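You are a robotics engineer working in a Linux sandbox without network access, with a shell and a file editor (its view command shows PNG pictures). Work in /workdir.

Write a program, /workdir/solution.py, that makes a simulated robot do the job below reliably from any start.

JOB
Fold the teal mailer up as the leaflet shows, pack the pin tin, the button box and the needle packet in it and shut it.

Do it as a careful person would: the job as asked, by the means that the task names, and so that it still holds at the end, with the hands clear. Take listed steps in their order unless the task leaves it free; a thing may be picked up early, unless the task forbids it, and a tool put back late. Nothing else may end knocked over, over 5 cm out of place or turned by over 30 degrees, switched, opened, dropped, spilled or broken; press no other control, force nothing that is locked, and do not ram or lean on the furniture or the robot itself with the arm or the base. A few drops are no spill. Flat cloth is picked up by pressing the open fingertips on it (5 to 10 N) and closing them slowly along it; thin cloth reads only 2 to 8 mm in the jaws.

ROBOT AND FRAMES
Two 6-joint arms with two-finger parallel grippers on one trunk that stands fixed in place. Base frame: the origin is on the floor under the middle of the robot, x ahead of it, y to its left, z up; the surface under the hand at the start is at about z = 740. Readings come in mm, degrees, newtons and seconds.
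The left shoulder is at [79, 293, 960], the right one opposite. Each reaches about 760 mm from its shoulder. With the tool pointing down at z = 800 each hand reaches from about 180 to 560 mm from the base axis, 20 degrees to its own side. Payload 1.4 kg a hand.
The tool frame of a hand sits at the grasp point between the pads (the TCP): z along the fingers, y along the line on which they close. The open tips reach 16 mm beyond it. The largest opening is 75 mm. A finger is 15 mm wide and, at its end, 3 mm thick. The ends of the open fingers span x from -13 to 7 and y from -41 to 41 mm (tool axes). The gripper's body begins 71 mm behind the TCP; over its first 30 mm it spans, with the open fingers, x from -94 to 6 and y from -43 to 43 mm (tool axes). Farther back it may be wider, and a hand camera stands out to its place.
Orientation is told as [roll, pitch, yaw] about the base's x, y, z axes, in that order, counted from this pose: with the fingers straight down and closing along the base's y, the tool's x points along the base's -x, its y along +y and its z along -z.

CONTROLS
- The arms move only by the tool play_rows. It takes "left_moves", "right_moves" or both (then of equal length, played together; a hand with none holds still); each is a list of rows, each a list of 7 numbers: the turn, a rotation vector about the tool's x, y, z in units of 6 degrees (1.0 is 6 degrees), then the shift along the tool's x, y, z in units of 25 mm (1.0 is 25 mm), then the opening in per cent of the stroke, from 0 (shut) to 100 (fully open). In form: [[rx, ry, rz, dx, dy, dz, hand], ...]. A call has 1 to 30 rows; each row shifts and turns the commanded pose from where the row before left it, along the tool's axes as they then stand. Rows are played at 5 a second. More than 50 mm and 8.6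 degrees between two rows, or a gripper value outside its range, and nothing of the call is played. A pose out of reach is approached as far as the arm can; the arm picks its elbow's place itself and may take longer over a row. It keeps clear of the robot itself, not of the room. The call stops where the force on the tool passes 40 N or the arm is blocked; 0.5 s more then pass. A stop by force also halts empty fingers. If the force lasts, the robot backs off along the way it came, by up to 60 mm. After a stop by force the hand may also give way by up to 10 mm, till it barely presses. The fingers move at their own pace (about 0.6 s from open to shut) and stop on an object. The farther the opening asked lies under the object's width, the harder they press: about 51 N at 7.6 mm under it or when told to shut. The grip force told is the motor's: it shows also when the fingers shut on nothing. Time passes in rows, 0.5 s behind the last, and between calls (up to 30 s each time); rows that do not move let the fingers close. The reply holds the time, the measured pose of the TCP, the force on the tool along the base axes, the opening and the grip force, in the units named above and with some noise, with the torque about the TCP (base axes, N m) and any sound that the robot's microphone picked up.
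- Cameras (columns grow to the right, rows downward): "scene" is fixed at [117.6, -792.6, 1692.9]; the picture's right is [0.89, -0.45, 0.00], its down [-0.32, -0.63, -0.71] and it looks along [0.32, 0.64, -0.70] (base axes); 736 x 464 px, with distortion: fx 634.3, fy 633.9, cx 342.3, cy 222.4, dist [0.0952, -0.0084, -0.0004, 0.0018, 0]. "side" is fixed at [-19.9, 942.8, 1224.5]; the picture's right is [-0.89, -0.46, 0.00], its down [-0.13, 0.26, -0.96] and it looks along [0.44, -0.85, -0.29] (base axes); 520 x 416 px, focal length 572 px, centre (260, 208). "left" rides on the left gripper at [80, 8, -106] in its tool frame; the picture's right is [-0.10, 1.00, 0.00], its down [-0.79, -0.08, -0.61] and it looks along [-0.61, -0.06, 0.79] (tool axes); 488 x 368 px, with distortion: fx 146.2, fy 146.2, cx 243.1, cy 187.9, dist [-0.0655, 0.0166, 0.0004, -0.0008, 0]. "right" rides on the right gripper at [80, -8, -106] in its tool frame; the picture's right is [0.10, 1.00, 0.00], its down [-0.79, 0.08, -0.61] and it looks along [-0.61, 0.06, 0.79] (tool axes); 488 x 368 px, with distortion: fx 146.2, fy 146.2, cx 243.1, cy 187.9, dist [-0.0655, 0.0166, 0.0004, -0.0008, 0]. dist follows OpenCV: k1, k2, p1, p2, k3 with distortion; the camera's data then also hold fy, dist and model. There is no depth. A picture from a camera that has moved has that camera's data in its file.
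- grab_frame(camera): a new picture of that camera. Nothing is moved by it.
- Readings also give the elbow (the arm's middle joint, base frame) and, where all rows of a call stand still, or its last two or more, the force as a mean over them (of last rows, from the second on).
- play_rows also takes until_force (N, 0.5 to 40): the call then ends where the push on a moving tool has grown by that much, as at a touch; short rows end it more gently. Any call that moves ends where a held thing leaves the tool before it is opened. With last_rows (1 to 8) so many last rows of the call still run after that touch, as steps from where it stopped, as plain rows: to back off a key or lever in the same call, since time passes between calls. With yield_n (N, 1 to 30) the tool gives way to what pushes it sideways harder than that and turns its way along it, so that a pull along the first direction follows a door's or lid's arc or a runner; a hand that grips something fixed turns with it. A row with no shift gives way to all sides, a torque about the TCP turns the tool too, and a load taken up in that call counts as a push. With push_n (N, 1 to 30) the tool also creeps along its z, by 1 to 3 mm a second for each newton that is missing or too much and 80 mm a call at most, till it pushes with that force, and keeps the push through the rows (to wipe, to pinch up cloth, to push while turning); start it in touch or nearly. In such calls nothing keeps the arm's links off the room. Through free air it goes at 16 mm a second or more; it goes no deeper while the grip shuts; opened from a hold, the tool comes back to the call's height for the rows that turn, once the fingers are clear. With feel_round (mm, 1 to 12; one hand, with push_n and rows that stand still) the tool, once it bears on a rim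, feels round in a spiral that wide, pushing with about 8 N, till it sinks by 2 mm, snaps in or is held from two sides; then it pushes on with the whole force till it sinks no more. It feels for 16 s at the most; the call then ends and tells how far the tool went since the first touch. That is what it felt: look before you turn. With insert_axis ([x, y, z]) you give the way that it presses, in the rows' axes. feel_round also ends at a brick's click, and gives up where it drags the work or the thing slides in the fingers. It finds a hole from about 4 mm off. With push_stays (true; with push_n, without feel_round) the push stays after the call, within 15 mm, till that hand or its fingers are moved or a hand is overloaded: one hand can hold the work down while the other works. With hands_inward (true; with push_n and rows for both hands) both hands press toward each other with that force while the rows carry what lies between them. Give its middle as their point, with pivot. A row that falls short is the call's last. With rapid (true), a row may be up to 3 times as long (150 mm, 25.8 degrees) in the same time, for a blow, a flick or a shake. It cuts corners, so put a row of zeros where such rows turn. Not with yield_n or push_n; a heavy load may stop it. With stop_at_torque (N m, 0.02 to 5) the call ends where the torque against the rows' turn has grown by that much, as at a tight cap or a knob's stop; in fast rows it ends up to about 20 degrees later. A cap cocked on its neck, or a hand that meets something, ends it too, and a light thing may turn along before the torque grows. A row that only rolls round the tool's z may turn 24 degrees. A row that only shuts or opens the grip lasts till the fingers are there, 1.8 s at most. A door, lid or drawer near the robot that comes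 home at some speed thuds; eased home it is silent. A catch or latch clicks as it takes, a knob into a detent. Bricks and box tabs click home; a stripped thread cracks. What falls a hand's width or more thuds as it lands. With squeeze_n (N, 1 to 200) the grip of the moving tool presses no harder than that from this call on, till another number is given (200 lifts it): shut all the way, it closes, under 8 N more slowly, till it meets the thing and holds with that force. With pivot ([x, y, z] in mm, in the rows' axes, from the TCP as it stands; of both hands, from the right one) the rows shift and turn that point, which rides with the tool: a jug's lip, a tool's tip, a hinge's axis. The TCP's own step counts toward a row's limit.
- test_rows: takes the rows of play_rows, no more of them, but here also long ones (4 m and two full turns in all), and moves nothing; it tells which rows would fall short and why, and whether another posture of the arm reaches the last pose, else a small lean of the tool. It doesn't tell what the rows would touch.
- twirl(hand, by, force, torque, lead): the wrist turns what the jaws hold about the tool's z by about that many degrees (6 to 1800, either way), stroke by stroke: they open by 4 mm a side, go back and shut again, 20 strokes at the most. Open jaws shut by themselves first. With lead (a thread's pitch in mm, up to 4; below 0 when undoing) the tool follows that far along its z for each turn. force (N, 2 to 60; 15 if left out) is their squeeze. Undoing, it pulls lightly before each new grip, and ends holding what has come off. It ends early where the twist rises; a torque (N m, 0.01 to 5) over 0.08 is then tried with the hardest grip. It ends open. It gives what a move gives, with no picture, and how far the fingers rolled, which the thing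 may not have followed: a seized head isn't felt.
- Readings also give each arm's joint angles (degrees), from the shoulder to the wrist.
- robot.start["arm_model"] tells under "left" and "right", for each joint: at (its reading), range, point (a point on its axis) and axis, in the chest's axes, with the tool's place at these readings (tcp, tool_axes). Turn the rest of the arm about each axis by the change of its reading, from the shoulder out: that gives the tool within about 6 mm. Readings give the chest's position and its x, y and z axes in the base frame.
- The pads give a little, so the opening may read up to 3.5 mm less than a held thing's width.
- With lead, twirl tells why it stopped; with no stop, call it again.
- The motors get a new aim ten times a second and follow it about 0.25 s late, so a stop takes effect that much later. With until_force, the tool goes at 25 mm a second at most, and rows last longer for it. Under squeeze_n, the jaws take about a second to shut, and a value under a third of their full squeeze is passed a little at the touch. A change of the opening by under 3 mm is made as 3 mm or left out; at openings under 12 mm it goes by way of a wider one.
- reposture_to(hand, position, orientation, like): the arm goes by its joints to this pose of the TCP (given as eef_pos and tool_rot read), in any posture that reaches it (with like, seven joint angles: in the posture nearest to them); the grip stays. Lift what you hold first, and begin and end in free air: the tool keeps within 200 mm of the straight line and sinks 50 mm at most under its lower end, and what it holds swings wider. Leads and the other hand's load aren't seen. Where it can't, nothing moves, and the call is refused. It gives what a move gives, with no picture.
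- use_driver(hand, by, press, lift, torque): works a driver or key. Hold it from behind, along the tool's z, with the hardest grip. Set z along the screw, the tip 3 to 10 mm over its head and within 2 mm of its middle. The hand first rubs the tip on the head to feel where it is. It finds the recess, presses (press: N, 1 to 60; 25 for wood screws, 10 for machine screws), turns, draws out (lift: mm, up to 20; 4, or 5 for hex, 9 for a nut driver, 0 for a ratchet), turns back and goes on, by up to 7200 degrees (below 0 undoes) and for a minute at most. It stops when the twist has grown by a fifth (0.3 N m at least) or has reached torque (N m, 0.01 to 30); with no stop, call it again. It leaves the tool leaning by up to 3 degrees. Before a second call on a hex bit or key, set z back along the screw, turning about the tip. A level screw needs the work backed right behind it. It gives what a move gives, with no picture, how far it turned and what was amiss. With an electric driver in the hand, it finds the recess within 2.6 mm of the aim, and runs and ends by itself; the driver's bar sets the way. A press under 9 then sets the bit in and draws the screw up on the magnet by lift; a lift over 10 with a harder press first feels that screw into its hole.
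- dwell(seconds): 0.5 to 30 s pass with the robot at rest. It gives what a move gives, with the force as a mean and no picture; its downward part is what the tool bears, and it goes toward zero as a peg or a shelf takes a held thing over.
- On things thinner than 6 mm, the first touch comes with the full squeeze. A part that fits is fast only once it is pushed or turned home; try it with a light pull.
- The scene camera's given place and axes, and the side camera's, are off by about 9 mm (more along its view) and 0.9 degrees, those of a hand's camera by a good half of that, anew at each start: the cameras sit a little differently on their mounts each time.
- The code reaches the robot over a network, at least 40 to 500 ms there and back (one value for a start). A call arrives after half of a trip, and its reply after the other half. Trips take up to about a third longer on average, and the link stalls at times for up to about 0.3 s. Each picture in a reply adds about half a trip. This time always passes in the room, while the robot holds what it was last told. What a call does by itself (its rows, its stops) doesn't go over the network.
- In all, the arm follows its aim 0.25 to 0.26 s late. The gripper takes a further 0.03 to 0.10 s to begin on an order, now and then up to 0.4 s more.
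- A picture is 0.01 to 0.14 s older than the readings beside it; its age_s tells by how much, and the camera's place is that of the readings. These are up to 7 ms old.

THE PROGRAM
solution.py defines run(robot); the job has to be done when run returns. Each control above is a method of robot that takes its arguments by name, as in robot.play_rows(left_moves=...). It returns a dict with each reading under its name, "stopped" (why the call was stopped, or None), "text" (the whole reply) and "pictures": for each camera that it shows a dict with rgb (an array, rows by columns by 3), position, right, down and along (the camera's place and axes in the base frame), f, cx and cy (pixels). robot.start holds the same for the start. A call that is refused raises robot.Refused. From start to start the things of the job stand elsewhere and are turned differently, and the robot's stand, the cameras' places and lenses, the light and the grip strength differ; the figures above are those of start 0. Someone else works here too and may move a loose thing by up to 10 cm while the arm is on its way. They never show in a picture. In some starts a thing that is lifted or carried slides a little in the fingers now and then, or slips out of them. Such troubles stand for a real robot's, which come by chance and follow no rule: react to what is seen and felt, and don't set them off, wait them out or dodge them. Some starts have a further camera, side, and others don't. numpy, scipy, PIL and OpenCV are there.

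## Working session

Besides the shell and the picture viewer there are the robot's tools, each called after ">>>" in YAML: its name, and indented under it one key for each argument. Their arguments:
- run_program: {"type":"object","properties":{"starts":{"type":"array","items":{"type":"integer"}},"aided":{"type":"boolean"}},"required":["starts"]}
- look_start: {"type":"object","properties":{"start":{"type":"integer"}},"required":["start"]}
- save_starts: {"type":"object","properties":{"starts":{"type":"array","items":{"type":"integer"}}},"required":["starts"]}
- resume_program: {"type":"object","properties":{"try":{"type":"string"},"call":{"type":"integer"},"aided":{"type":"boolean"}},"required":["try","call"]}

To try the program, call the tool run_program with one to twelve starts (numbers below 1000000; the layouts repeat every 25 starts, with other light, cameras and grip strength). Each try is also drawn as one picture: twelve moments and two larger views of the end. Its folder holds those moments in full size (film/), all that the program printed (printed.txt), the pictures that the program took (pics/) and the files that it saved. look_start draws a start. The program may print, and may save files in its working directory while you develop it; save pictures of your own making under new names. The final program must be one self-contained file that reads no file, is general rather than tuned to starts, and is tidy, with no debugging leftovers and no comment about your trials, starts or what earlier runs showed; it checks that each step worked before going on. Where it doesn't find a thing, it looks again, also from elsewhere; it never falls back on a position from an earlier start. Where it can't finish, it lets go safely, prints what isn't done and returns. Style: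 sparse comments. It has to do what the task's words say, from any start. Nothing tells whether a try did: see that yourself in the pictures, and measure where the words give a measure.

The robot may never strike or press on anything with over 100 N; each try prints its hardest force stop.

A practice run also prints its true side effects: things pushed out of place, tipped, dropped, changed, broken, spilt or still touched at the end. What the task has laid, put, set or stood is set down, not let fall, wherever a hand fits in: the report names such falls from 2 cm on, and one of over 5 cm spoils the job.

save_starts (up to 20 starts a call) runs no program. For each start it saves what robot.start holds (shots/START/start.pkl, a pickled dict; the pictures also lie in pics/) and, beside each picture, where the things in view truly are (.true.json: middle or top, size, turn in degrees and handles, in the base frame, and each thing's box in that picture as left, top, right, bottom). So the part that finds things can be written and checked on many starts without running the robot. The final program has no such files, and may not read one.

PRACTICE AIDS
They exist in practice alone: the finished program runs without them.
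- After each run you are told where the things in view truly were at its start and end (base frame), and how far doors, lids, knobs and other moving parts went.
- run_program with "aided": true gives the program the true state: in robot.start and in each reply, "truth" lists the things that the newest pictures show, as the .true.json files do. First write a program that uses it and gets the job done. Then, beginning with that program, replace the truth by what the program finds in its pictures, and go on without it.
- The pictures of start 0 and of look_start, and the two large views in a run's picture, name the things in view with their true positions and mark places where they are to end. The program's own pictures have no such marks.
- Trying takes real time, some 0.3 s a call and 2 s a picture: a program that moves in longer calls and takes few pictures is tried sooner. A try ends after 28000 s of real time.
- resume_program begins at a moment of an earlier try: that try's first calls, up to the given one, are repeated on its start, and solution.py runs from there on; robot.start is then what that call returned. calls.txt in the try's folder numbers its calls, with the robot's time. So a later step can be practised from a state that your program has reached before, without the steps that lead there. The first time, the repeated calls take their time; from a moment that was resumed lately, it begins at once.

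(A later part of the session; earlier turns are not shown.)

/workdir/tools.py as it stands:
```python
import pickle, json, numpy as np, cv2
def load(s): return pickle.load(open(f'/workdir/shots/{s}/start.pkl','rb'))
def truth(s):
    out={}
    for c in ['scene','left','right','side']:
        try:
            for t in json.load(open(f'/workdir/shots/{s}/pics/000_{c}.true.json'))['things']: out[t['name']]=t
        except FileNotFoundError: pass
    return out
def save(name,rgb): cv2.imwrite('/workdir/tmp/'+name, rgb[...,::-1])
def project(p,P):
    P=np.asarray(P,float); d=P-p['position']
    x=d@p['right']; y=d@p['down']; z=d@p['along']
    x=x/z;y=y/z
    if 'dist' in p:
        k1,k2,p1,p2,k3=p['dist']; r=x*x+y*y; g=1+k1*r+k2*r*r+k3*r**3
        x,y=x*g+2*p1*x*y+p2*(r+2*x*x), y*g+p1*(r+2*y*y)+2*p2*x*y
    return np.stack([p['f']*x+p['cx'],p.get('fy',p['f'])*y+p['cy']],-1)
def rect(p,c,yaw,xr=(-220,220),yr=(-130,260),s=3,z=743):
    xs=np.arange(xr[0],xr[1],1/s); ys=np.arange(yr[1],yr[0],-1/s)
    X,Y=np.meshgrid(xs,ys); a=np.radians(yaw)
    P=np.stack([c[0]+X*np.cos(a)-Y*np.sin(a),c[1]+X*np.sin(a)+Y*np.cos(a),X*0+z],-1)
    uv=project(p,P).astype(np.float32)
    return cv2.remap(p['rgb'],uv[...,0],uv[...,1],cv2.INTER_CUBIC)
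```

```bash
cd /workdir && cat src/g_bench.py
```

```text
# ---------------------------------------------------------------- the work place

class Bench(Rig):
    """Knows where the mailer and the items are, and moves them about the table."""

    def __init__(self, robot):
        super().__init__(robot)
        self.box = self.seen_by = self.laid_at = None
        self.expected, self.locked, self.clicks_before = {}, {}, {}
        self.sightings, self.rests = [], 0
        self.items = [Item("pin tin", "red", 56, 34, (-30.5, -18)), Item("button box", "yellow", 52, 34, (26.5, -18)),
                      Item("needle packet", "blue", 62, 26, (-1, 26))]

    @property
    def frame(self):
        return placement(self.box)

    def angle(self, name):
        return self.box[SLOT[name]]

    def loose_points(self, without=None):
        return np.vstack([np.zeros(3)] + [item.points(item.state) for item in self.items
                                          if item.state is not None and item is not without])

    def things(self, without=None):
        states = [] if self.box is None else [self.box, creased(self.box, self.expected)]
        return cKDTree(np.vstack([self.loose_points(without)] + [MAILER.cloud(state) for state in states]))

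    def work(self, arm, poses, *arguments, **options):
        """Moves through poses that are given in the mailer's frame."""
        self.move(arm, self.frame @ np.array(poses), *arguments, **options)

    def approach(self, arm, poses, step=12):
        self.work(arm, poses, step=step)
        arm.true_up()

    def sight_blank(self, view):
        """Measures the flat blank in a picture and refines the calibration with it."""
        spread = np.r_[30, 30, 20, 10, 4, 4, np.zeros(len(SLOT))]
        for known in (self.box, None):
            rough = find_blank(view) if known is None else climb(MAILER, known, {0: 16, 1: 16, 3: 4}, [view])[1]
            if rough is None:
                return False
            fit = Fit(MAILER, rough, spread, [view], reaches=(14, 9, 6, 4, 3, 2, 2))
            if fit.matched > 90 and fit.quality > 0.8:
                break
        else:
            return False
        if self.sightings and self.sightings[-1][2] == self.rests:
            practised = sum(seen.arm is view.arm for seen, *_ in self.sightings) > 3
            self.rests += np.hypot(*(fit.state - self.box)[:2]) > (15 if practised else 70)
        self.sightings.append((view, fit, self.rests))
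        self.box = calibrate(self.arms, self.sightings)
        self.settle()
        return True

    def survey(self):
        """Finds the blank, calibrates both arms on it and maps the table."""
        views = []
        for arm in self.arms:
            self.travel(arm, self.home_pose(arm), 75)
        for arm in self.arms[::-1]:
            views.append(self.picture(arm))
            self.sight_blank(views[-1])
        for arm in self.arms[::-1]:
            if self.box is None:
                any(map(self.sight_blank, self.glances(arm, around([400, -100, TABLE], 200), 380, arm.aim)))
        if self.box is None:
            raise Setback("the mailer is not to be seen")
        self.middle, self.far = np.clip(self.box[1], -200, 0), np.maximum(self.far, self.box[0] + 170)
        for arm in self.arms[::-1]:
            self.go_home(arm.other)
            for T in self.tour(arm, apply(self.frame, 35 * Y), 330, 5) + [self.home_pose(arm)]:
                self.travel(arm, T)
                views.append(self.picture(arm))
                self.sight_blank(views[-1])
            arm.tip_in_camera = find_fingertips(arm, [view for view in views if view.arm is arm])
        self.box = calibrate(self.arms, self.sightings)
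        self.settle()
        for view in views:
            view.camera = view.camera_with(view.arm.errors)
        self.near, self.far, self.left_end, self.right_end = find_table(views, self.box)
        self.middle = min(self.left_end - 300, 0)
        for item in self.items:
            item.state = find_item(item, views, self.free_top())

    def free_top(self):
        x, y = GRID[..., 0], GRID[..., 1]
        return (x > self.near - 20) & (x < self.far + 30) & (y > self.right_end + 20) & (y < self.left_end + 20)

    def expect(self, angles):
        """Notes how creases should stand after the work that follows."""
        self.expected, self.seen_by = self.expected | angles, None

    def measure(self, views):
        """The mailer's state in these pictures, or None."""
        hoped = creased(self.box, self.expected)
        spread = creased(np.r_[10, 10, 0, 5, 0, 0, np.full(len(SLOT), 1.5)],
                         {"back": 6, "lid": 6} | {name: 4 if name in FLAPS else 12 for name in self.expected}
                         | dict.fromkeys(self.locked, 0))
        steps = {0: 8, 1: 8, 3: 4} | {SLOT[name]: 12 for name in self.expected
                                      if name not in FLAPS and name[0] not in ("wall top", "inner wall")}
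        starts = [self.box + share * (hoped - self.box) for share in (1, 0.7, 0.35, 0)[:4 if len(steps) > 3 else 1]]
        if len(views) > 1:
            starts += [hoped + np.pad([x, y], (0, len(hoped) - 2)) for x in (-70, 0, 70) for y in (-70, 0, 70)]
        tries = [climb(MAILER, start, steps, views, (3, 1, 0.5)[len(views) == 1:], 12) for start in starts]
        best = max(score for score, _ in tries)
        state = next(state for score, state in tries if score > best - 0.005 * abs(best) - 1)
        for reaches in ((9, 6, 4, 3), (3, 2, 2)):
            fit = Fit(MAILER, state, spread, views[-1:], reaches=reaches)
            state = fit.state
            for name in set(FLAPS) & set(self.expected):
                state = scan(state, name, self.expected[name], views)
        return state if fit.matched > 50 and fit.quality > 0.7 else None

    def register(self, view):
        """The mailer's frame as a close-up shows it, or None if it is not about where it was."""
        fit = Fit(MAILER, self.box, np.pad([8, 8, 0, 3], (0, len(self.box) - 4)), [view], reaches=(6, 4, 3, 2, 2))
        return placement(fit.state) if fit.quality > 0.4 and np.linalg.norm(fit.state - self.box) < 10 else None

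    def look(self, arm, like=None):
        """Measures the mailer's place and creases, from further viewpoints if one doesn't do."""
        def edge_on(eye):
            return -0.6 * np.mean([abs(unit(eye - middle) @ normal) for middle, normal in planes] or 0)

        if self.seen_by is arm:
            return
        hoped, views = creased(self.box, self.expected), []
        outline, flaps = MAILER.points(hoped), [name for name in self.expected if name in FLAPS]
        planes = [(outline[MAILER.part == SLOT[name] - 5].mean(0), MAILER.frame(hoped, name)[:3, 2]) for name in flaps]
        doubtful = np.isin(MAILER.part + 5, [SLOT[name] for name in flaps])
        points = np.r_[outline[::12], outline[doubtful][::2], MAILER.points(self.box)[doubtful][::2]]
        for view in self.glances(arm, points, 260, arm.aim if like is None else self.frame @ like, merit=edge_on):
            views.append(view)
            state = self.measure(views)
            if state is not None:
                for holder in self.arms:
                    if holder.hold is not None:
                        shift = apply(inv(placement(state)) @ holder.pose - holder.hold, TIP)
                        holder.hold = pose(shift * [1, 1, 0]) @ holder.hold
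                self.box, self.expected, self.seen_by = state, {}, arm
                return
        raise Setback("the mailer does not look as it should")

    def box_margins(self, cloud, frame):
        """Room between the mailer and the table's bounds; it also has to stay to the right of the items."""
        points = apply(frame, cloud)
        x, y, _ = points[points[:, 2] < TABLE + 25].T
        outlines = [item.points(item.state).T for item in self.items if item.state is not None]
        return np.r_[np.min(self.table_margins(points), 1) + 5, frame[0, 3] - self.near - 30,
                     [np.max([ys.min() - y, xs.min() - x, x - xs.max()], 0).min() - 3 for xs, ys, _ in outlines]]

    def best_place(self, plans, yaw, stages=(1,)):
        """A place for the mailer with room for plans of (arm, poses, opening, the other hand's pose)."""
        loose, cloud = cKDTree(self.loose_points()), apply(inv(self.frame), MAILER.points(self.box)[::3])
        here = np.r_[self.box[:2], yaw + wrap(self.box[3] - yaw)]

        def crowding(place):
            frame = placement(flat_state(*place))
            margins = [np.min([self.box_margins(cloud, blend(self.frame, frame, t)) for t in stages], 0)]
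            for arm, poses, opening, other in plans:
                other = arm.other.spheres(self.home_pose(arm.other) if other is None else frame @ other, 3)
                margins += [self.margins(arm, frame @ T, opening, other, loose) for T in poses]
            worst = np.min(margins[1:], 0)
            return np.logaddexp.reduce(-np.r_[margins[0], worst, 22] / 7) + ((place[2] - yaw) / 25) ** 2

        start = np.array([max(390, self.near + 60), self.middle, yaw])
        found = minimize(lambda place: crowding(place) + 0.3 * np.sum(((place - here)[:2] / 100) ** 2), start,
                         method="Nelder-Mead", options={"initial_simplex": start + np.r_[[[0, 0, 0]], np.diag([40, 40, 10])],
                                                        "maxfev": 90, "xatol": 3, "fatol": 0.02})
        return found.x, crowding(here) - crowding(found.x)

    def confined(self, place):
        """The nearest place at which the flat blank keeps clear of everything."""
        points = MAILER.points(flat_state(*place))
        y = place[1] + max(min(0, self.loose_points()[1:, 1].min(initial=self.left_end) - 20 - points[:, 1].max()),
                           self.right_end + 15 - points[:, 1].min())
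        ahead = (np.interp(points[:, 1] + y - place[1], GRID[0, :, 1], self.far) - points[:, 0]).min() - 15
        return np.array([place[0] + min(ahead, max(0, 100 - points[:, 0].min(), self.near + 45 - place[0])), y, place[2]])

    def resting_on(self, arm, point):
        """Shut fingers on a point of the blank, leaning as far as the reach asks."""
        toward = (apply(arm.mirror, SHOULDER) - point) * [1, 1, 0]
        leaning = np.interp(np.linalg.norm(toward), [400, 700], [8, 45])
        c, s = cos_sin(leaning)
        return tool(point, -Z * c - unit(toward) * s, toward, CORNER)

    def plan_slide(self, goal):
        """Each fingertip's track for one stroke toward a place, and where that leaves the blank."""
        here = np.r_[self.box[:2], goal[2] + wrap(self.box[3] - goal[2])]
        inside = np.vstack(MAILER.filling)
        inside = inside[cKDTree(MAILER.local[:, :3]).query(inside)[0] > 15] + Z * CARD / 2
        loose, best = cKDTree(self.loose_points()), None
        for most in (70, 45, 25):
            end = here + (goal - here) * min(1, most / (abs(goal - here)[2] + 1e-6))
            places = [here] + [self.confined(here + t * (end - here)) for t in np.linspace(0, 1, 9)[1:]]
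            tracks = np.array([apply(placement(flat_state(*place)), inside) for place in places]).swapaxes(0, 1)
            tracks = tracks[(tracks[..., 0].min(1) > self.near + 18) & (tracks[..., 1].max(1) < self.left_end - 18)]
            pairs = tracks[self.random.integers(len(tracks), size=(600, 2))]
            pairs = pairs[(pairs[:, 0, :, 1] - pairs[:, 1, :, 1]).min(1) > 40]
            levers = np.linalg.norm(pairs[:, 0, 0] - pairs[:, 1, 0], axis=1)
            for pair, lever in list(zip(pairs[levers > 130], levers[levers > 130]))[:80]:
                hands = [[self.resting_on(arm, point) for arm, point in zip(self.arms, points)] for points in zip(*pair[:, ::4])]
                room = min(self.margins(arm, T, 0, arm.other.spheres(other, 0), loose).min()
                           for both in hands for arm, T, other in zip(self.arms, both, both[::-1]))
                score = min(room, 25) + min(lever, 240) / 12 + 0.4 * np.min([T[2, 2] for both in hands for T in both]) * -50
                if room > 12 and (best is None or score > best[0]):
                    best = score, pair, places[-1]
            if best:
                break
        else:
            raise Setback("no way to slide the blank")
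        return dict(zip(self.arms, best[1])), best[2]

    def slide_blank(self, goal):
        """One stroke toward a place, with a fingertip of each hand pressed on the blank."""
        def over(i, height):
            return {arm: raised(self.resting_on(arm, tracks[arm][i]), height) for arm in self.arms}

        def pressing(i):
            ways = {arm: unit(np.gradient(tracks[arm], axis=0)[i] + 1e-6 * X) * (i > 0) for arm in self.arms}
            return {arm: arm.loaded(T, 9 * (0.55 * ways[arm] - Z) + extra[arm], CORNER) for arm, T in over(i, 0).items()}

        tracks, end = self.plan_slide(goal)
        extra = {arm: np.zeros(3) for arm in self.arms}
        for arm, T in over(0, 60).items():
            if self.clearance(arm, [T], 0, self.things()) < 25:
                self.go_home(arm.other)
            self.travel(arm, T, 0)
        self.move_both([over(0, 8)], rest=0)
        self.move_both([over(0, -2)], step=4)
        for stage in ([0], [0], [1, 2], [3, 4], [5, 6], [7, 8], [8]):
            self.move_both([pressing(i) for i in stage], step=12, rest=0)
            for arm in self.arms:
                lag = (tracks[arm][stage[-1]] - apply(arm.pose, CORNER)) * [1, 1, 0] * (stage[-1] > 0)
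                extra[arm] = np.clip(extra[arm] + 0.15 * lag + 0.7 * (arm.force[2] - 10) * Z, -12, 7)
        self.move_both([{arm: raised(arm.pose, height) for arm in self.arms} for height in (1, 10)], step=8, rest=0)
        self.move_both([over(8, 70)])
        self.box, self.rests = flat_state(*end), self.rests + 1

    def find_blank_again(self, arm):
        self.go_home(arm.other)
        if not any(map(self.sight_blank, self.glances(arm, MAILER.points(self.box)[::9], 300, arm.aim))):
            raise Setback("the blank is not to be seen")

    def pin_floor(self, arm, T, force):
        self.travel(arm, self.frame @ raised(T, 70), 0)
        self.approach(arm, raised(T, 8), 20)
        arm.hold = T
        self.press_floor(arm, force)

    def press_floor(self, arm, force):
        self.work(arm, raised(arm.hold, -3), step=5)
        arm.hold, self.seen_by = inv(self.frame) @ arm.pose, None
        self.move(arm, arm.loaded(arm.pose, -force * Z, CORNER), step=6)

    def unpin(self, arm):
        self.work(arm, arm.hold, step=6, rest=0)
        self.work(arm, backed(arm.hold, 130))
        arm.hold = None

    def grip_card(self, arm):
        self.jaws(arm, 0, rest=4)
        self.check_grip(arm)

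    def check_grip(self, arm):
        if not 1 < arm.width < 4.5:
            raise Setback("the fingers do not hold the card")

    def take_wall(self, arm, leaning=50):
        """Holds the front wall, leaning out of the other hand's way; if need be, it first makes room for that."""
        T = wall_grip(arm.side, leaning)
        self.go_home(arm.other)
        self.look(arm, T)
        if leaning > 10 and self.clearance(arm, self.frame @ [T, raised(T, 90)], 30, cKDTree(self.loose_points())) < 14:
            self.take_wall(arm, 10)
            self.hand_over(arm, arm)
            self.look(arm, T)
        T = turn(X * np.clip(90 - self.angle("front"), 1, 8) / 2, -46.5 * Y) @ T
        self.travel(arm, self.frame @ raised(T, 90), 30)
        self.approach(arm, T)
        self.grip_card(arm)
        arm.hold = T
        self.bear_down(arm)

    def hand_over(self, holder, taker):
        grip = wall_grip(taker.side)
        self.arrange(holder, [(taker, [grip, raised(grip, 90)], 30, None)], 90)
        self.let_go(holder)

    def bear_down(self, arm):
        self.move(arm, arm.loaded(self.frame @ arm.hold, -8 * Z), step=6)
        self.seen_by = None

    def let_go(self, arm):
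        T, arm.hold, self.seen_by = arm.hold, None, None
        self.work(arm, T, step=6, rest=0)
        self.jaws(arm, 30)
        self.work(arm, [raised(T, 30), pose([70 * arm.side, 0, 80]) @ T])
        self.go_home(arm)

    def carry(self, arm, place):
        """Slides the mailer by the wall that this hand holds."""
        self.go_home(arm.other)
        goal = np.r_[flat_state(*place)[:6], self.box[6:]]
        self.work(arm, arm.hold, step=6, rest=0)
        self.move(arm, [blend(self.frame, placement(goal), t) @ arm.hold for t in np.linspace(0.1, 1, 10)], step=12)
        self.box = goal
        self.bear_down(arm)
        self.check_grip(arm)

    def arrange(self, holder, plans, yaw):
        place, gain = self.best_place(plans + [(holder, [holder.hold], 3, None)], yaw, (0.4, 0.7, 1))
        if gain > 0.4:
            self.carry(holder, place)

    def prepare(self, arm, poses, opening, yaw=90):
        """Has the other hand hold the mailer where this one has room for these poses, and looks at it."""
        holder = arm.other
        if arm.hold is not None:
            self.hand_over(arm, holder)
        if holder.hold is None:
            self.take_wall(holder)
        self.arrange(holder, [(arm, poses, opening, holder.hold)], yaw)
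        self.look(arm, poses[0])

    def push(self, arm, legs, force, at=TIP):
        """Follows legs of (pose, direction) and adapts the force. Returns how far the point `at` fell short."""
        legs = [[(self.frame @ T, self.frame[:3, :3] @ way) for T, way in leg] for leg in legs]
        for count, leg in enumerate(legs + 3 * [legs[-1][-1:]], 1):
            self.move(arm, [arm.loaded(T, force * way, at) for T, way in leg], step=8, rest=0)
            T, way = leg[-1]
            lag, give = (apply(T - arm.pose, at)) @ way, apply(arm.loaded(T, way, at) - T, at) @ way
            force = np.clip(force + 0.8 * lag / give, 0, 25)
            if count >= len(legs) and lag < 1:
                break
        return lag
```

```bash
cd /workdir && sed -n 1,280p src/h_job.py
```

```text
# ---------------------------------------------------------------- the job

PIN_FOR_BACK = tool([0, -25, CARD / 2], lean(0, -28), X)
PIN_FOR_FRONT = tool([25, 13, CARD / 2], lean(0, 7), X)
PACKING_GRIPS = [item_grip(yaw, 22) for yaw in (0, 180)]
SETTING_TIME = 8  # a crease that is held so long keeps about 0.6 of its fold


class Job(Bench):
    def over(self, T):
        """A pose over a grip from which the camera looks down on it."""
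        return raised(T, max(55, TABLE + 145 - (T @ self.left.mount)[2, 3]))

    def grip_room(self, item, T, grip, things):
        return self.clearance(self.left, [T @ grip, self.over(T @ grip)], self.span(item, grip) + 12, things)

    def span(self, item, grip):
        return item.width if abs(grip[1, 1]) > 0.5 else item.length

    def locate(self, item):
        arm = self.left
        places = [] if item.state is None else [item.state[:3]]
        for place in places + [[self.near + 170, self.left_end - y, TABLE] for y in (130, 380)]:
            for view in self.glances(arm, around(place, 60), 270, arm.aim, 2):
                state = find_item(item, [view], self.free_top())
                if state is not None:
                    item.state = state
                    return
        raise Setback(f"the {item.name} is not to be seen")

    def pick(self, item, grip, height):
        arm, span = self.left, self.span(item, grip)
        for _ in range(3):
            self.travel(arm, self.over(placement(item.state) @ grip), min(75, span + 18))
            state = find_item(item, [self.picture(arm)], self.free_top())
            if state is None:
                self.locate(item)
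                raise Setback(f"the {item.name} has gone")
            state[3] = item.state[3] + wrap(state[3] - item.state[3], 180)
            moved, item.state = np.linalg.norm((state - item.state)[:4]), state
            if moved < 12:
                break
            if self.grip_room(item, placement(state), grip, self.things(item)) < 2:
                raise Setback(f"the {item.name} has been moved")
        T = placement(item.state) @ grip
        self.move(arm, raised(T, 22), step=12)
        arm.true_up()
        self.move(arm, T, step=10)
        self.jaws(arm, span - 5, rest=4)
        self.check_hold(item, grip)
        item.state = None
        self.move(arm, raised(T, height), step=15, rest=0)
        self.check_hold(item, grip)

    def check_hold(self, item, grip):
        if self.left.width < self.span(item, grip) - 4.2 or self.left.squeeze < 4:
            raise Setback(f"the fingers do not hold the {item.name}")

    def bring(self, item, grip, T):
        self.travel(self.left, T)
        self.check_hold(item, grip)

    def set_down(self, item, grip, path):
        self.move(self.left, path[0], step=12)
        self.left.true_up()
        self.check_hold(item, grip)
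        self.move(self.left, path[1:], step=7)
        self.jaws(self.left, self.span(item, grip) + 5)

    def is_handy(self, item):
        things = self.things(item)
        return max(self.grip_room(item, placement(item.state), grip, things) for grip in PACKING_GRIPS) > 6

    def in_lane(self, points):
        """Whether points lie where the left side flap and the hand under it need room."""
        return bool(((abs(points[:, 0] - 410) < 65) & (points[:, 1] < 200)).any())

    def park(self, item):
        """Lays an item along the table's left end, unless it is out of the way and easy to take."""
        if item.state is None:
            self.locate(item)
        outline = item.points(item.state)
        if outline[:, 1].min() > self.left_end - 95 and not self.in_lane(outline) and self.is_handy(item):
            return
        things, start = self.things(item), placement(item.state)
        grips = [(min(12, self.grip_room(item, start, item_grip(yaw, leaning), things)) - leaning / 15 - yaw % 180 / 30,
                  item_grip(yaw, leaning)) for yaw in (0, 90, 180, 270) for leaning in (10, 22, 35, 47)]
        slots = [np.array([x, self.left_end - y, TABLE + item.HEIGHT / 2, yaw, 0, 0]) for y in (42, 90)
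                 for x in np.arange(max(self.near + 45, 270), 610, 15) for yaw in (0, 90, 180, 270)]
        slots = [(state[1] / 4 - state[3] % 180 / 30 - np.linalg.norm((state - item.state)[:2]) / 60
                  - 9 * self.in_lane(item.points(state)), placement(state))
                 for state in slots if things.query(item.points(state))[0].min() > 14
                 and self.table_margins(item.points(state))[0].min() > 15]
        for _, grip in sorted(grips, key=lambda option: -option[0])[:6]:
            for _, slot in sorted(slots, key=lambda option: -option[0]):
                if (self.grip_room(item, slot, grip, things) > 8
                        and max(self.grip_room(item, slot, other, things) for other in PACKING_GRIPS) > 10):
                    self.pick(item, grip, 40)
                    self.bring(item, grip, raised(slot @ grip, 40))
                    self.set_down(item, grip, [raised(slot @ grip, height) for height in (22, 0.5)])
                    item.state = state_of(slot)
                    return self.move(self.left, raised(slot @ grip, 45), step=15)
        raise Setback(f"no place for the {item.name}")

    def lay_out(self):
        """Slides the blank till its lid points to the right and both hands have room."""
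        left, right = self.arms
        plans = [(right, tuck_lift_path(8)[1::3] + [behind(225, 75, 55), behind(250, 69, 63), lid_grip(5, 27),
                                                    lid_grip(154, 75)], 20, PIN_FOR_BACK),
                 (left, [PIN_FOR_BACK, before(100, 44, 62), front_grip(30), front_grip(90)], 30, lid_grip(88, 50)),
                 (left, [before(75, 50, 52), front_push(150)[0]], 0, PIN_FOR_FRONT),
                 (right, [PIN_FOR_FRONT, backed(PIN_FOR_FRONT, 130)], 0, front_push(90)[0]),
                 (left, [wall_grip(1, 10)], 30, None)]
        self.find_blank_again(left)
        for strokes in range(10):
            place, gain = self.best_place(plans, 180)
            if gain < 0.7 + 0.02 * strokes**2:
                self.laid_at = self.box[:2]
                return
            self.slide_blank(place)
            self.find_blank_again(right)
        raise Setback("the blank does not slide")

    def take_lid(self):
        arm, back = self.right, self.angle("back")
        slope = back + self.angle("lid")
        T = behind(*chain_end([WALL, LID_REACH], [back, slope - back])[0], 90 - max(slope, 27))
        self.travel(arm, self.frame @ backed(T, 95), 50)
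        self.work(arm, [backed(T, 25), T], [50, 32], step=12)
        self.grip_card(arm)

    def fold_back_wall(self):
        left, right = self.arms
        self.go_home(right)
        self.look(left, PIN_FOR_BACK)
        if self.angle("back") > 75:
            return
        if np.linalg.norm(self.box[:2] - self.laid_at) > 25 and max(self.box[6:]) < 20:
            self.lay_out()
            self.go_home(right)
        self.pin_floor(left, PIN_FOR_BACK, 14)
        for overlap in (10, 12, 9, 11, 14, None):
            self.look(right, behind(200, 60, 20))
            if np.linalg.norm((left.hold - PIN_FOR_BACK)[:2, 3]) > 18:
                raise Setback("the blank has been moved")
            if chain_end([WALL, LID, TUCK], [self.angle(name) for name in ("back", "lid", "tuck")])[0][1] > 32:
                break
            if overlap is None:
                raise Setback("the tuck does not come off the table")
            self.travel(right, self.frame @ behind(203, 50, 0), 0)
            self.approach(right, behind(203, 8, 0), 20)
            self.work(right, behind(203, -4.5, 0), step=4)
            path = tuck_lift_path(overlap)
            self.work(right, path[:2], step=3, rest=0)
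            self.work(right, path[2:], step=12, rest=0)
            self.work(right, [behind(150, 125, 48), behind(195, 85, 52), behind(225, 75, 55)], step=14)
            self.expect({"back": 6, "lid": 11})
        self.work(left, [left.hold, raised(left.hold, 10)], step=6)
        self.take_lid()
        self.press_floor(left, 14)
        self.expect({"back": 88, "lid": -40})
        self.box = creased(self.box, {("back ear", side): -28 for side in (1, -1)})
        legs = [leg for leg in ((15, 25), (32, 40), (50, 60), (72, 85), (100, 115), (128, 141), (154,))
                if leg[-1] > self.angle("back")]
        crease = apply(inv(lid_grip(0, 0)), (46.5 + WALL) * Y)
        self.push(right, [[lid_push(angle) for angle in leg] for leg in legs], 1.5, crease)
        self.wait(SETTING_TIME)
        self.work(right, [lid_grip(130, 70), lid_grip(110, 60), lid_grip(88, 50)], step=10)
        self.check_grip(right)
        self.unpin(left)
        self.look(left, before(100, 90, 62))
        if self.angle("back") < 70:
            raise Setback("the back wall does not stand")

    def start_front_wall(self):
        """With the mailer tipped up by its lid, the front wall can be gripped and rolled up."""
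        left, right = self.arms
        if right.opening > 0:
            self.look(right)
            self.take_lid()
        self.look(left, before(100, 90, 62))
        down = right.aim
        self.travel(left, self.frame @ before(100, 90, 62), 60)
        self.expect({"front": 50})
        self.move(right, self.frame @ raised(turn(-14 * X, 46.5 * Y), 36) @ inv(self.frame) @ down, step=8)
        self.work(left, [before(90, 44, 62), before(28, 44, 62)], step=12)
        self.jaws(left, 0, rest=4)
        self.move_both([{right: down, left: self.frame @ front_grip(30)}], step=8)
        self.check_grip(left)
        self.jaws(right, 50)
        self.move(right, backed(down, 90))
        self.work(left, [front_grip(angle) for angle in range(40, 91, 10)], step=12, rest=10)
        self.work(left, [front_grip(70), front_grip(52)], step=12)
        self.jaws(left, 26)
        self.work(left, front_grip(52, 85))

    def fold_front_wall(self):
        left, right = self.arms
        self.look(left)
        if self.angle("front") < 25:
            self.start_front_wall()
        self.go_home(right)
        self.look(left, before(75, 50, 52))
        if self.angle("front") < 25:
            raise Setback("the front wall lies flat")
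        if self.angle("front") < 78:
            self.travel(left, self.frame @ before(85, 50, 52), 0)
            self.pin_floor(right, PIN_FOR_FRONT, 20)
            self.expect({"front": 88})
            self.box = creased(self.box, {("front ear", side): -12 for side in (1, -1)})
            legs = (min(30, self.angle("front") - 12), 50, 70), (85, 100), (115, 130), (140, 150)
            self.push(left, [[front_push(angle) for angle in leg] for leg in legs], 2)
            self.wait(SETTING_TIME)
            self.work(left, [front_push(angle)[0] for angle in (130, 105, 80)] + [before(50, 90, 45)], step=12)
            self.unpin(right)
            self.go_home(right)
            self.look(left, wall_grip(1))
        if self.angle("front") < 74:
            raise Setback("the front wall does not stand")

    def fold_ear(self, arm, wall):
        side, name = arm.side, (wall + " ear", arm.side)
        outward = pose(30 * side * X)
        self.prepare(arm, [raised(outward @ ear_push(wall, side, -24)[0], 110)]
                     + [outward @ ear_push(wall, side, -24)[0]] + [ear_push(wall, side, a)[0] for a in (0, 90, 155)], 0)
        if self.angle(name) > 80:
            return
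        start = min(self.angle(name), -20) - 6
        T, way = ear_push(wall, side, start)
        T = pose(-7 * way) @ T
        self.travel(arm, self.frame @ raised(outward @ T, 110), 0)
        self.approach(arm, [outward @ T, T], 20)
        self.expect({name: 90, wall: self.angle(wall) - 4})
        legs = np.linspace(start, 40, 4), (55, 70), (90, 110), (125, 140), (155,)
        lag = self.push(arm, [[ear_push(wall, side, angle) for angle in leg] for leg in legs], 1.5)
        self.expect({name: 0.6 * (155 - np.degrees(max(0, lag) / 30))})
        self.wait(SETTING_TIME)
        off = ear_push(wall, side, 60)[0]
        self.work(arm, [raised(ear_push(wall, side, angle)[0], 2) for angle in (130, 100, 75)]
                  + [pose([25 * side, 0, 15]) @ off, pose([45 * side, 0, 110]) @ off], step=12)
        self.look(arm)
        if self.angle(name) < 76:
            raise Setback(f"the {wall} ear does not stay in")

    def square_back_wall(self, arm):
        """Pulls the back wall upright by its ear, which would otherwise stand in the side wall's way."""
        back = self.angle("back")
        self.travel(arm, self.frame @ raised(back_ear_grip(arm.side, back), 80), 26)
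        self.expect({"back": 86})
        for start, end in ((back, 84), (84, 94))[int(back > 82):]:
            grip = back_ear_grip(arm.side, start)
            self.approach(arm, grip)
            self.grip_card(arm)
            self.work(arm, turn(X * (end - start), 46.5 * Y) @ grip, step=5, rest=8)
            self.jaws(arm, 22)
        self.work(arm, raised(grip, 80))
        self.look(arm)

    def roll_side(self, arm):
        """Raises the outer wall and rolls the inner one down inside; the fingers end astride the two."""
        side, holder, path = arm.side, arm.other, side_path(arm.side)
        if self.angle(("outer wall", side)) < 15:
            if self.angle("back") < 85:
                self.square_back_wall(arm)
            self.travel(arm, self.frame @ raised(under_side(side)[0], 60), 0)
            self.work(holder, raised(turn(-6.5 * side * Y, -78 * side * X) @ holder.hold, 1), step=5)
            self.work(arm, under_side(side), step=12)
            self.move_both([{holder: self.frame @ holder.hold, arm: self.frame @ path[0][0]}], step=8)
            self.check_grip(holder)
            self.bear_down(holder)
            self.expect(side_angles(side, 90, 87, 92))
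            self.work(arm, *zip(*path[1:6]), step=10)
        else:
            entry = side_entry(side)
            self.travel(arm, self.frame @ raised(entry[0][0], 60), entry[0][1])
            self.expect(side_angles(side, 90, 87, 92))
            self.work(arm, *zip(*entry), step=10)
        self.work(arm, *zip(*path[6:]), step=8)

    def fold_side(self, arm):
```

```bash
cd /workdir && sed -n 281,540p src/h_job.py; cat dev.py exp.py
```

```text
        side, wall = arm.side, ("outer wall", arm.side)
        clicks = self.clicks_before.setdefault(side, self.clicks)
        self.prepare(arm, [raised(under_side(side)[0], 60), under_side(side)[0], astride(side, 80), on_side(side)]
                     + [T for T, _ in side_path(side)[1::2]], 25)
        if self.clicks == clicks:
            self.roll_side(arm)
            self.pinch_side(arm)
        self.look(arm)
        if self.angle(wall) < 75:
            self.clicks_before[side] = self.clicks
            raise Setback("the side wall springs open")
        self.box = creased(self.box, side_angles(side, 48, 50, 62))
        self.expect(side_angles(side, 90, 87, 92))
        self.press_side(arm)
        if self.clicks == clicks:
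            raise Setback("the side wall does not lock")
        self.press_side(arm)
        self.locked |= side_angles(side, 90, 92, 88) | {("front ear", side): 90, ("back ear", side): 90, "front": 89, "back": 89}
        self.box, self.expected = creased(self.box, self.locked), {}

    def pinch_side(self, arm):
        """Closes the double wall, then strokes the inner wall down in a lighter pinch, so its tab finds the slot."""
        side, clicks = arm.side, self.clicks
        self.work(arm, astride(side, 14), step=4, rest=0)
        for light in (9.6, 9.2, 9.6, 8.8):
            self.work(arm, [astride(side, 17), astride(side, 20)], [22, 16], step=4)
            lower = pose(Z * np.clip((arm.aim - arm.pose)[2, 3] + 2, -6, 0))
            self.move(arm, lower @ arm.aim, step=4, rest=0)
            for opening in (8.2, 7):
                self.jaws(arm, opening, rest=7)
                closed = arm.width < 9.5
                self.jaws(arm, 14)
                if closed:
                    break
            for slack in (0, 0, 0.4, 0.8):
                self.jaws(arm, light + slack, rest=7)
                if arm.squeeze < 12:
                    break
                self.jaws(arm, 14)
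            self.move(arm, arm.loaded(lower @ self.frame @ astride(side, 8), -8 * Z), step=3)
            self.work(arm, astride(side, 10), 25, rest=3)
            if self.clicks > clicks:
                break
        self.work(arm, astride(side, 80))

    def press_side(self, arm):
        """Presses on the wall's top, which clicks the tab home."""
        top = on_side(arm.side)
        self.travel(arm, self.frame @ raised(top, 25), 0)
        self.approach(arm, raised(top, 9))
        self.move(arm, arm.loaded(self.frame @ top, -14 * Z), step=4, rest=3)
        self.work(arm, [top, raised(top, 25)], step=10, rest=0)

    def make_room_to_pack(self):
        left = self.left
        if left.hold is None:
            self.take_wall(left)
        hands = [raised(packing_pose(item, *item.place), height) for item in self.items for height in (0, 80)]
        self.arrange(left, [(left, hands, 40, None)], 90)
        self.let_go(left)

    def look_inside(self, item):
        """Whether the item's colour shows in the mailer, and its state there if that can be told."""
        def steep(eye):
            return 2 * unit(eye - self.box[:3] + self.frame[:3, 1] * 50)[2]

        rim = apply(self.frame, [[66 * x, 42 * y, WALL] for x, y in ((1, 1), (-1, 1), (-1, -1), (1, -1))])
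        floor = (abs(apply(inv(self.frame), GRID)[..., :2]) < [70, 45]).all(-1)
        for view in self.glances(self.left, rim, 190, self.left.aim, 2, steep):
            mask = cv2.fillPoly(np.zeros(view.rgb.shape[:2], np.uint8), [view.project(rim).astype(np.int32)], 1)
            if (view.evidence[item.colour][mask > 0] > 0).sum() > 80:
                frame, state = self.register(view), find_item(item, [view], floor, CARD)
                return True, None if frame is None or state is None else state_of(inv(frame) @ placement(state))
        return False, None

    def lay_in(self, item, grip):
        """Lowers the held item clear of the walls and of its neighbour, and slides it into its place."""
        arm, T = self.left, packing_pose(item, *item.place)
        aside, inward = pose(5 * (item.place[0] > 0) * X), pose(-8 * np.sign(item.place[1]) * Y)
        self.bring(item, grip, self.frame @ raised(inward @ T, 80))
        self.seen_by = None
        if self.register(self.picture(arm)) is None:
            self.look(arm)
            self.bring(item, grip, self.frame @ raised(inward @ T, 80))
        self.set_down(item, grip, self.frame @ [raised(inward @ aside @ T, 26), raised(aside @ T, 20),
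                                                raised(aside @ T, 3), raised(T, 1)])
        self.work(arm, [raised(T, 18), raised(inward @ T, 80)], step=15)

    def straighten(self, item, state):
        """Takes an item up again that lies in the way of the wings, the tuck or the other items."""
        arm, corners = self.left, item.points(state)
        if abs(corners[:, 0]).max() < 60 and corners[:, 1].min() > -42 and np.linalg.norm(state[:2] - item.place) < 14:
            return
        T = packing_pose(item, *state[:2], wrap(state[3], 180))
        above = raised(pose(-8 * np.sign(state[1]) * Y) @ T, 80)
        if self.clearance(arm, self.frame @ [T, raised(T, 22), above], item.width + 8, self.things()) > 0:
            self.travel(arm, self.frame @ above, item.width + 8)
            self.approach(arm, raised(T, 22))
            self.work(arm, T, step=7)
            self.jaws(arm, item.width - 5, rest=4)
            self.work(arm, [raised(T, 22), above], step=12)
            self.lay_in(item, PACKING_GRIPS[0])

    def pack(self, item):
        self.go_home(self.right)
        self.look(self.left)
        inside, state = self.look_inside(item) if item.state is None else (False, None)
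        if not inside:
            if item.state is None or not self.is_handy(item):
                self.park(item)
            things = self.things(item)
            grip = max(PACKING_GRIPS, key=lambda grip: self.grip_room(item, placement(item.state), grip, things))
            self.pick(item, grip, 80)
            self.lay_in(item, grip)
            inside, state = self.look_inside(item)
        if not inside:
            raise Setback(f"the {item.name} is not in the mailer")
        if state is not None:
            self.straighten(item, state)

    def fold_wing(self, arm):
        side, name = arm.side, ("wing", arm.side)
        start = backed(wing_grip(side, 90, -39, 0), 50)
        self.prepare(arm, [raised(start, 50), start] + [wing_grip(side, 90, -39, a) for a in (0, 55, 110, 160)], 25,
                     90 - 30 * side)
        back, lid, angle = self.angle("back"), self.angle("lid"), self.angle(name)
        T = wing_grip(side, back, lid, angle)
        self.travel(arm, self.frame @ raised(backed(T, 50), 50), 41)
        self.approach(arm, backed(T, 50))
        self.work(arm, T, step=14)
        self.grip_card(arm)
        self.expect({name: 95, "lid": -39})
        self.work(arm, [wing_grip(side, back, lid + t * (-39 - lid), angle + t * (160 - angle))
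                        for t in np.linspace(0.125, 1, 8)], step=11)
        self.wait(SETTING_TIME)
        self.work(arm, [wing_grip(side, back, -39, a) for a in (140, 120, 100)], step=12)
        self.check_grip(arm)
        self.jaws(arm, 22)
        T = wing_grip(side, back, -39, 100)
        self.work(arm, [backed(T, 45), raised(backed(T, 60), 50)])
        self.look(arm)
        if self.angle(name) < 84:
            raise Setback("the wing does not stay in")

    def closing_poses(self, side):
        start = backed(tuck_grip(side, 90, -39, 0), 45)
        return ([raised(start, 30), start] + [tuck_grip(side, 90, -39 - 56 * t, 141 * t) for t in (0, 0.5, 1)]
                + [backed(tuck_grip(side, 90, -40, 85), 45), backed(wedge(side, 136, -7, 72), 45),
                   wedge(side, 92, 40, 72), wedge(side, 92, 15, 20), wedge(side, 21, 32, 30), wedge(side, 0, 88, 55)])

    def fold_tuck(self, arm):
        """Folds the tuck to a little under a right angle: then it presses on the front wall and holds the lid."""
        side = arm.side
        self.prepare(arm, self.closing_poses(side), 40, 90 + 15 * side)
        back, lid, angle = self.angle("back"), self.angle("lid"), self.angle("tuck")
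        T = tuck_grip(side, back, lid, angle)
        self.travel(arm, self.frame @ raised(backed(T, 45), 30), 38)
        self.approach(arm, backed(T, 45))
        self.work(arm, T, step=14)
        self.grip_card(arm)
        self.expect({"tuck": 83, "lid": -44})
        self.work(arm, [tuck_grip(side, back, lid + t * (-95 - lid), angle + t * (141 - angle))
                        for t in np.linspace(0.1, 1, 10)], step=12)
        self.wait(SETTING_TIME)
        self.work(arm, [tuck_grip(side, back, *angles) for angles in ((-75, 113), (-55, 93), (-40, 85))], step=12)
        self.check_grip(arm)
        self.jaws(arm, 22)
        self.work(arm, backed(tuck_grip(side, back, -40, 85), 45))
        self.look(arm)
        if self.angle("tuck") < 70:
            raise Setback("the tuck does not stay in")

    def shut(self, arm):
        """Carries the lid down in a pinch that keeps the tuck bent till it is behind the front wall."""
        def pinched(*stages):
            return zip(*[(wedge(side, lift, tilt, wedge_opening(tilt, tuck)), wedge_opening(tilt, tuck))
                         for lift, tilt, tuck in stages])

        side = arm.side
        self.look(arm)
        if self.angle("lid") < -10:
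            self.prepare(arm, self.closing_poses(side), 40, 90 + 15 * side)
        lift = 180 - self.angle("back") - self.angle("lid")
        start = np.clip(lift, 21, 92)
        heading = max(lift, start + 42)
        T = wedge(side, lift + 7, heading - lift - 7, 72)
        self.travel(arm, self.frame @ raised(backed(T, 45), 30), 72)
        self.approach(arm, backed(T, 45))
        self.work(arm, T, step=14)
        self.expect({"lid": 88, "tuck": 88})
        self.work(arm, [wedge(side, now, heading - now, 72) for now in np.linspace(lift, start, 4)], step=12)
        way_down = [(now, 37 - 0.24 * now, 122) for now in (start, 80, 65, 50, 35, 28, 21) if now <= start]
        self.work(arm, *pinched((start, 42, 95), (start, 32, 110), way_down[0]), step=8, rest=2)
        if arm.other.hold is not None:
            self.let_go(arm.other)
        self.work(arm, *pinched(*way_down), step=8)
        self.work(arm, [wedge(side, 21, 45, 42), wedge(side, 21, 58, 55)], [42, 55], step=8)
        self.work(arm, [wedge(side, 14, 70, 55), wedge(side, 7, 82, 55), wedge(side, 0, 88, 55)], step=6)
        T = arm.aim
        self.move(arm, arm.loaded(T, -10 * Z), step=4, rest=3)
        self.move(arm, [T, raised(T, 70)], step=10)
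        self.wait(3)
        self.look(arm)
        if self.angle("lid") < 70:
            raise Setback("the lid does not stay shut")

    def withdraw(self):
        """Frees both hands, whatever they were doing."""
        self.seen_by = None
        for arm in sorted(self.arms, key=lambda arm: arm.hold is not None):
            arm.hold = None
            with suppress(Setback, self.robot.Refused):
                self.move(arm, arm.pose, arm.opening if arm.width < 1 else min(75, arm.width + 14), step=6, rest=3)
                for shift in (lambda T: backed(T, 40), lambda T: raised(backed(T, 10), 50)):
                    if self.things().query(arm.spheres(arm.aim, arm.opening)[:, :3])[0].min() < 25:
                        self.move(arm, shift(arm.aim), step=12)
            with suppress(Setback, self.robot.Refused):
                self.go_home(arm)
            if np.linalg.norm((arm.reading - arm.command)[:3, 3]) > 8:
                arm.command = arm.reading

    def steps(self):
        left, right = self.arms
        return [("find the mailer", self.survey),
                *[(f"put the {item.name} aside", self.park, item) for item in self.items],
                ("lay the blank out", self.lay_out),
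                ("fold the back wall", self.fold_back_wall),
                ("fold the front wall", self.fold_front_wall),
                *[(f"fold the {arm.name} {wall} ear", self.fold_ear, arm, wall)
                  for arm, wall in ((right, "front"), (right, "back"), (left, "back"), (left, "front"))],
                *[(f"roll and lock the {arm.name} side wall", self.fold_side, arm) for arm in (left, right)],
                ("place the mailer for packing", self.make_room_to_pack),
                *[(f"pack the {item.name}", self.pack, item) for item in self.items],
                *[(f"fold the {arm.name} wing", self.fold_wing, arm) for arm in (right, left)],
                ("fold the tuck", self.fold_tuck, left),
                ("shut the lid", self.shut, left)]

    def attempt(self, name, step, *arguments):
        for _ in range(4):
            try:
                step(*arguments)
                return True
            except (Setback, self.robot.Refused) as setback:
                print(f"Could not {name}: {setback}.")
                self.withdraw()
        return False

    def carry_out(self):
        steps = self.steps()
        while steps and self.attempt(*steps[0]):
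            steps.pop(0)
        self.withdraw()
        print("Not done: " + "; ".join(name for name, *_ in steps) if steps else "The mailer is folded, packed and shut.")


def run(robot):
    Job(robot).carry_out()
import sys,pickle,time,copy,traceback,glob,os; sys.path.insert(0,'/workdir')
import main
from main import *
np.set_printoptions(precision=1,suppress=True,linewidth=220)
LOG=open('log.txt','w'); TRACE=open('trace.txt','w'); MOVES=[]
def log(*a,**k): print(*a,file=LOG,flush=True,**k)
main.print=lambda *a:log('!!',*a)
def f0(v): return ','.join(f'{x:.0f}' for x in v)
TNAME={'front wall':'front','back wall':'back','lid':'lid','tuck flap':'tuck'}
for n,s in(('left',-1),('right',1)):
    for a,b in(('front ear','front ear'),('back ear','back ear'),('outer wall','outer wall'),('wall top','wall top'),('inner wall','inner wall'),('lid wing','wing')): TNAME[f'{n} {a}']=(b,s)
def short(k): return k if isinstance(k,str) else k[0][0]+k[0].split()[-1][:3]+'-+'[k[1]>0]
class Spy:
    def __init__(s,robot,g): s.robot=robot; s.g=g
    def __getattr__(s,k):
        f=getattr(s.robot,k)
        if k in('play_rows','dwell'): s.g.calls+=1
        return f
    def grab_frame(s,**k):
        s.g.calls+=1; r=s.robot.grab_frame(**k); s.g.spy({'t':s.g.t,**r}); return r
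class Dev(Job):
    def __init__(s,robot):
        s.calls=0; s.truth=flat_state(0,0,0); s.titems={}; s.pics=[]; s.tilt=0; s.age=np.zeros(22); s.aided='truth' in robot.start; s.fmax=0
        super().__init__(Spy(robot,s)); s.note(robot.start)
    def note(s,r):
        s.spy(r)
        if 'left the tool' in (r.get('stopped') or ''): log('  left',s.calls)
        elif r.get('stopped') or 'out of reach' in r['text']: log('   STOP',s.calls,[l[:260] for l in r['text'].split('\n') if 'reach' in l or 'stop' in l or 'short' in l],'qL',f0(np.delete(r['left_joint angles'],2)),'qR',f0(np.delete(r['right_joint angles'],2)))
        for l in r['text'].split('\n'):
            if 'heard' in l: log('   ',s.calls,l[:80])
        s.fmax=max(s.fmax,*[np.linalg.norm(r[h+'_contact_force']) for h in('left','right')])
        super().note(r)
        if s.box is not None: s.trace()
        return r
    def trace(s):
        fr=[f.name+':'+str(f.lineno) for f in traceback.extract_stack() if f.filename.endswith('main.py') and f.name not in('play','move','work','note','jaws','move_both','wait','approach')][-1]
        out=f'{s.calls} {fr}'; B=inv(s.frame); last=s.__dict__.setdefault('last',{})
        for a in s.arms:
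            p=apply(B@a.pose,TIP); k=last.get(a.name)
            if k is None or np.linalg.norm(k[:3]-p)>1 or abs(k[3]-a.width)>.6 or (s.__dict__.get('verbose') is a):
                out+=f" {a.name[0]} {f0(p)} d{f0(p-apply(B@a.aim,TIP))} F{f0(B[:3,:3]@a.reply[a.name+'_contact_force'])} w{a.width:.1f}"+(f" g{a.reply[a.name+'_finger_force']:.0f}" if 5<a.width<22 else ''); last[a.name]=np.r_[p,a.width]
        if s.aided:
            old=last.setdefault('truth',s.truth.copy())
            for k,i in SLOT.items():
                if abs(s.truth[i]-old[i])>(.9 if k[0]=='wall top' else 2): out+=f' {short(k)}={s.truth[i]:.0f}'; old[i]=s.truth[i]
            if np.abs(s.truth-old)[:4].max()>1 or abs(s.tilt-last.get('tilt',0))>1: old[:4]=s.truth[:4]; last['tilt']=s.tilt; out+=' box'+f0([*apply(B,s.truth[:3])[:2],wrap(s.truth[3]-s.box[3]),s.tilt])
        print(out,file=TRACE,flush=True)
    def spy(s,r):
        for t in r.get('truth',[]):
            if t['name']=='teal mailer': s.truth[[0,1,3]]=*t['centre'][:2],t['yaw']; s.tilt=t['tilt']; s.age[0]=r['t']
            elif t['name'][12:] in TNAME: k=SLOT[TNAME[t['name'][12:]]]; s.truth[k]=t['now']; s.age[k]=r['t']
            elif 'teal' not in t['name']: s.titems[t['name']]=(*t['centre'],t.get('yaw'),t.get('tilt'))
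    @property
    def t(s): return s.left.reply['t']
    def picture(s,arm):
        v=super().picture(arm); r={k:x for k,x in arm.reply.items() if k not in('truth','text','pictures')}
        s.pics.append(dict(h=arm.name,r=r,p=v.lens,errors=arm.errors.copy(),truth=s.truth.copy(),age=s.t-s.age,items=dict(s.titems),box=None if s.box is None else s.box.copy(),expected=dict(s.expected),locked=dict(s.locked),call=s.calls)); return v
    def place(s):
        e=wrap(s.box-s.truth)[[0,1,3]]
        return f0(s.box[[0,1,3]])+(' err %.1f,%.1f,%.1f'%tuple(e) if s.aided else '')
    def look(s,arm,like=None):
        if s.seen_by is arm: return
        n=len(s.pics); old=s.box.copy(); exp=dict(s.expected)
        try: super().look(arm,like)
        finally:
            out=[]
            for k,i in SLOT.items():
                fresh=s.aided and s.t-s.age[i]<1
                if k in exp or abs(s.box[i]-old[i])>5 or (fresh and abs(s.box[i]-s.truth[i])>6): out.append(f'{short(k)} {s.box[i]:.0f}'+(f'/{s.truth[i]:.0f}' if fresh else ''))
            log(f'  look {arm.name[0]} #{n}'+'+'*(len(s.pics)-n-1),s.place(),f'mv {np.hypot(*(s.box-old)[:2]):.0f}',*out)
    def find_blank_again(s,arm): super().find_blank_again(arm); log('  blank',s.place())
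    def carry(s,arm,place): log('  carry',arm.name[0],f0(place)); super().carry(arm,place)
    def push(s,*a): lag=super().push(*a); log(f'  push lag {lag:.1f}'); return lag
    def check_grip(s,arm):
        if not 1<arm.width<4.5: log('  width',arm.width)
        super().check_grip(arm)
    def titem(s,item):
        t=[v for k,v in s.titems.items() if item.name in k]
        return t[0] if t else None
    def ierr(s,item):
        t=s.titem(item)
        if item.state is None: return 'none'
        return f0(item.state[[0,1,3]])+(' err %.1f,%.1f,%.0f z%.0f tilt%.0f'%(item.state[0]-t[0],item.state[1]-t[1],wrap(item.state[3]-t[3],180),t[2],t[4] or 0) if t else '')
    def check_hold(s,item,grip):
        if item.state is not None: log('  pick',item.name[:3],s.ierr(item),'w',s.left.width)
        super().check_hold(item,grip)
    def register(s,view):
        r=super().register(view)
        if r is None: log('  register none')
        return r
    def locate(s,item):
        try: super().locate(item)
        finally: log('  locate',item.name[:3],s.ierr(item),'in box',f0(apply(inv(s.frame),item.state[:3])) if item.state is not None else '')
    def look_inside(s,item):
        r=super().look_inside(item); t=s.titem(item)
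        log('  inside',item.name[:3],r[0],'?' if r[1] is None else f0(r[1][:2]),'/',f0(apply(inv(placement(s.truth)),t[:3]))+' y%.0f t%.0f'%(wrap(t[3]-s.truth[3],180),t[4] or 0) if t else ''); return r
    def survey(s):
        super().survey(); log('  survey',s.place(),'table',f0([s.near,np.median(s.far),s.left_end,s.right_end]),*[s.ierr(i) for i in s.items],sep=' | ')
    def dump(s):
        pickle.dump(dict(pics=s.pics,mount={a.name:a.mount for a in s.arms},errors={a.name:a.errors for a in s.arms}),open('pics.pkl','wb'))
    def attempt(s,name,step,*args):
        s.save(); log(f'[{s.index}] {name} t={s.t:.0f} call={s.calls} F{s.fmax:.0f}'); s.fmax=0; s.index+=1
        if s.index>s.until: raise KeyboardInterrupt
        return super().attempt(name,step,*args)
    def withdraw(s):
        s.fails+=1
        if s.fails>s.patience: raise KeyboardInterrupt
        super().withdraw()
    def save(s):
        d={k:v for k,v in s.__dict__.items() if k not in('robot','pics','until','patience','fails')}
        if s.index>5: d['sightings']=[]
        if s.index>0:
            keep=[a.reply for a in s.arms]
            for a in s.arms: a.reply={k:x for k,x in a.reply.items() if k!='pictures'}
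            ev=[(v,v.evidence,v.rgb,v.yellowness) for v,*_ in s.sightings]
            for v,*_ in ev: v.evidence=v.rgb=v.yellowness=None
            pickle.dump(d,open(f'state{s.index:02d}.pkl','wb'))
            for v,a,b,c in ev: v.evidence,v.rgb,v.yellowness=a,b,c
            for a,r in zip(s.arms,keep): a.reply=r
    def steps(s): return super().steps()[s.index:]
def dev_run(robot,resume=None,until=99,patience=99,cls=None):
    cls=cls or Dev
    if resume and robot.start['t']>1:
        for name,k in resume:
            d=pickle.load(open(glob.glob(f'/workdir/runs/{name}*')[0]+f'/state{k:02d}.pkl','rb'))
            if np.allclose(d['left'].reply['left_eef_pos']+d['left'].reply['right_eef_pos'],robot.start['left_eef_pos']+robot.start['right_eef_pos'],atol=1.5) and abs(d['left'].reply['t']-robot.start['t'])<40: break
        else: log('no state matches')
        g=cls.__new__(cls); g.__dict__.update(d); g.robot=Spy(robot,g); g.pics=[]; g.__dict__.setdefault('berth',5); g.__dict__.setdefault('platform',np.array([186.,872])); [setattr(a,'place',b) for a,b in zip(g.items,((-30.5,-18),(26.5,-18),(-1,26)))]
    else: g=cls(robot); g.index=0
    g.until,g.patience,g.fails=until,patience,0
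    try: g.carry_out()
    except KeyboardInterrupt: log('cut at',g.t,g.calls)
    except Exception: log(traceback.format_exc())
    g.dump()
from dev import *
import tools
def layout(robot):
    c=[t['centre'] for t in robot.start['truth'] if t['name']=='teal mailer'][0]
    return min(range(25),key=lambda n:np.linalg.norm(np.subtract(tools.truth(n)['teal mailer']['centre'],c)))
FAULTS={}
class E1(Dev):
    def __init__(s,robot):
        s.faults=set(FAULTS.get(layout(robot),'').split()); super().__init__(robot)
    def fault(s,k):
        if k in s.faults: s.faults.remove(k); log('  FAULT',k); return True
    def pinch_side(s,arm):
        if s.fault('spring'+arm.name[0]): return s.work(arm,astride(arm.side,80))
        super().pinch_side(arm)
    def jaws(s,arm,opening,rest=3):
        if opening==9.6 and s.fault('wide'+arm.name[0]): opening=12
        super().jaws(arm,opening,rest)
    def lay_in(s,item,grip):
        p=item.place
        if item.name[0]=='b' and s.fault('offset'): item.place=(p[0]+11,p[1])
        try: super().lay_in(item,grip)
        finally: item.place=p
    def straighten(s,item,state):
        c=s.calls; super().straighten(item,state)
        if s.calls>c: s.look_inside(item)
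    def work(s,arm,poses,*a,**k):
        if s.index==21 and a and np.ndim(a[0]) and list(a[0])==[42,55] and s.fault('shut'):
            super().work(arm,[wedge(1,21,45,42),wedge(1,21,58,55),wedge(1,40,45,72),backed(wedge(1,60,40,72),50)],[42,55,72,72],step=8)
            s.wait(3); s.look(arm); raise Setback('test')
        super().work(arm,poses,*a,**k)
```

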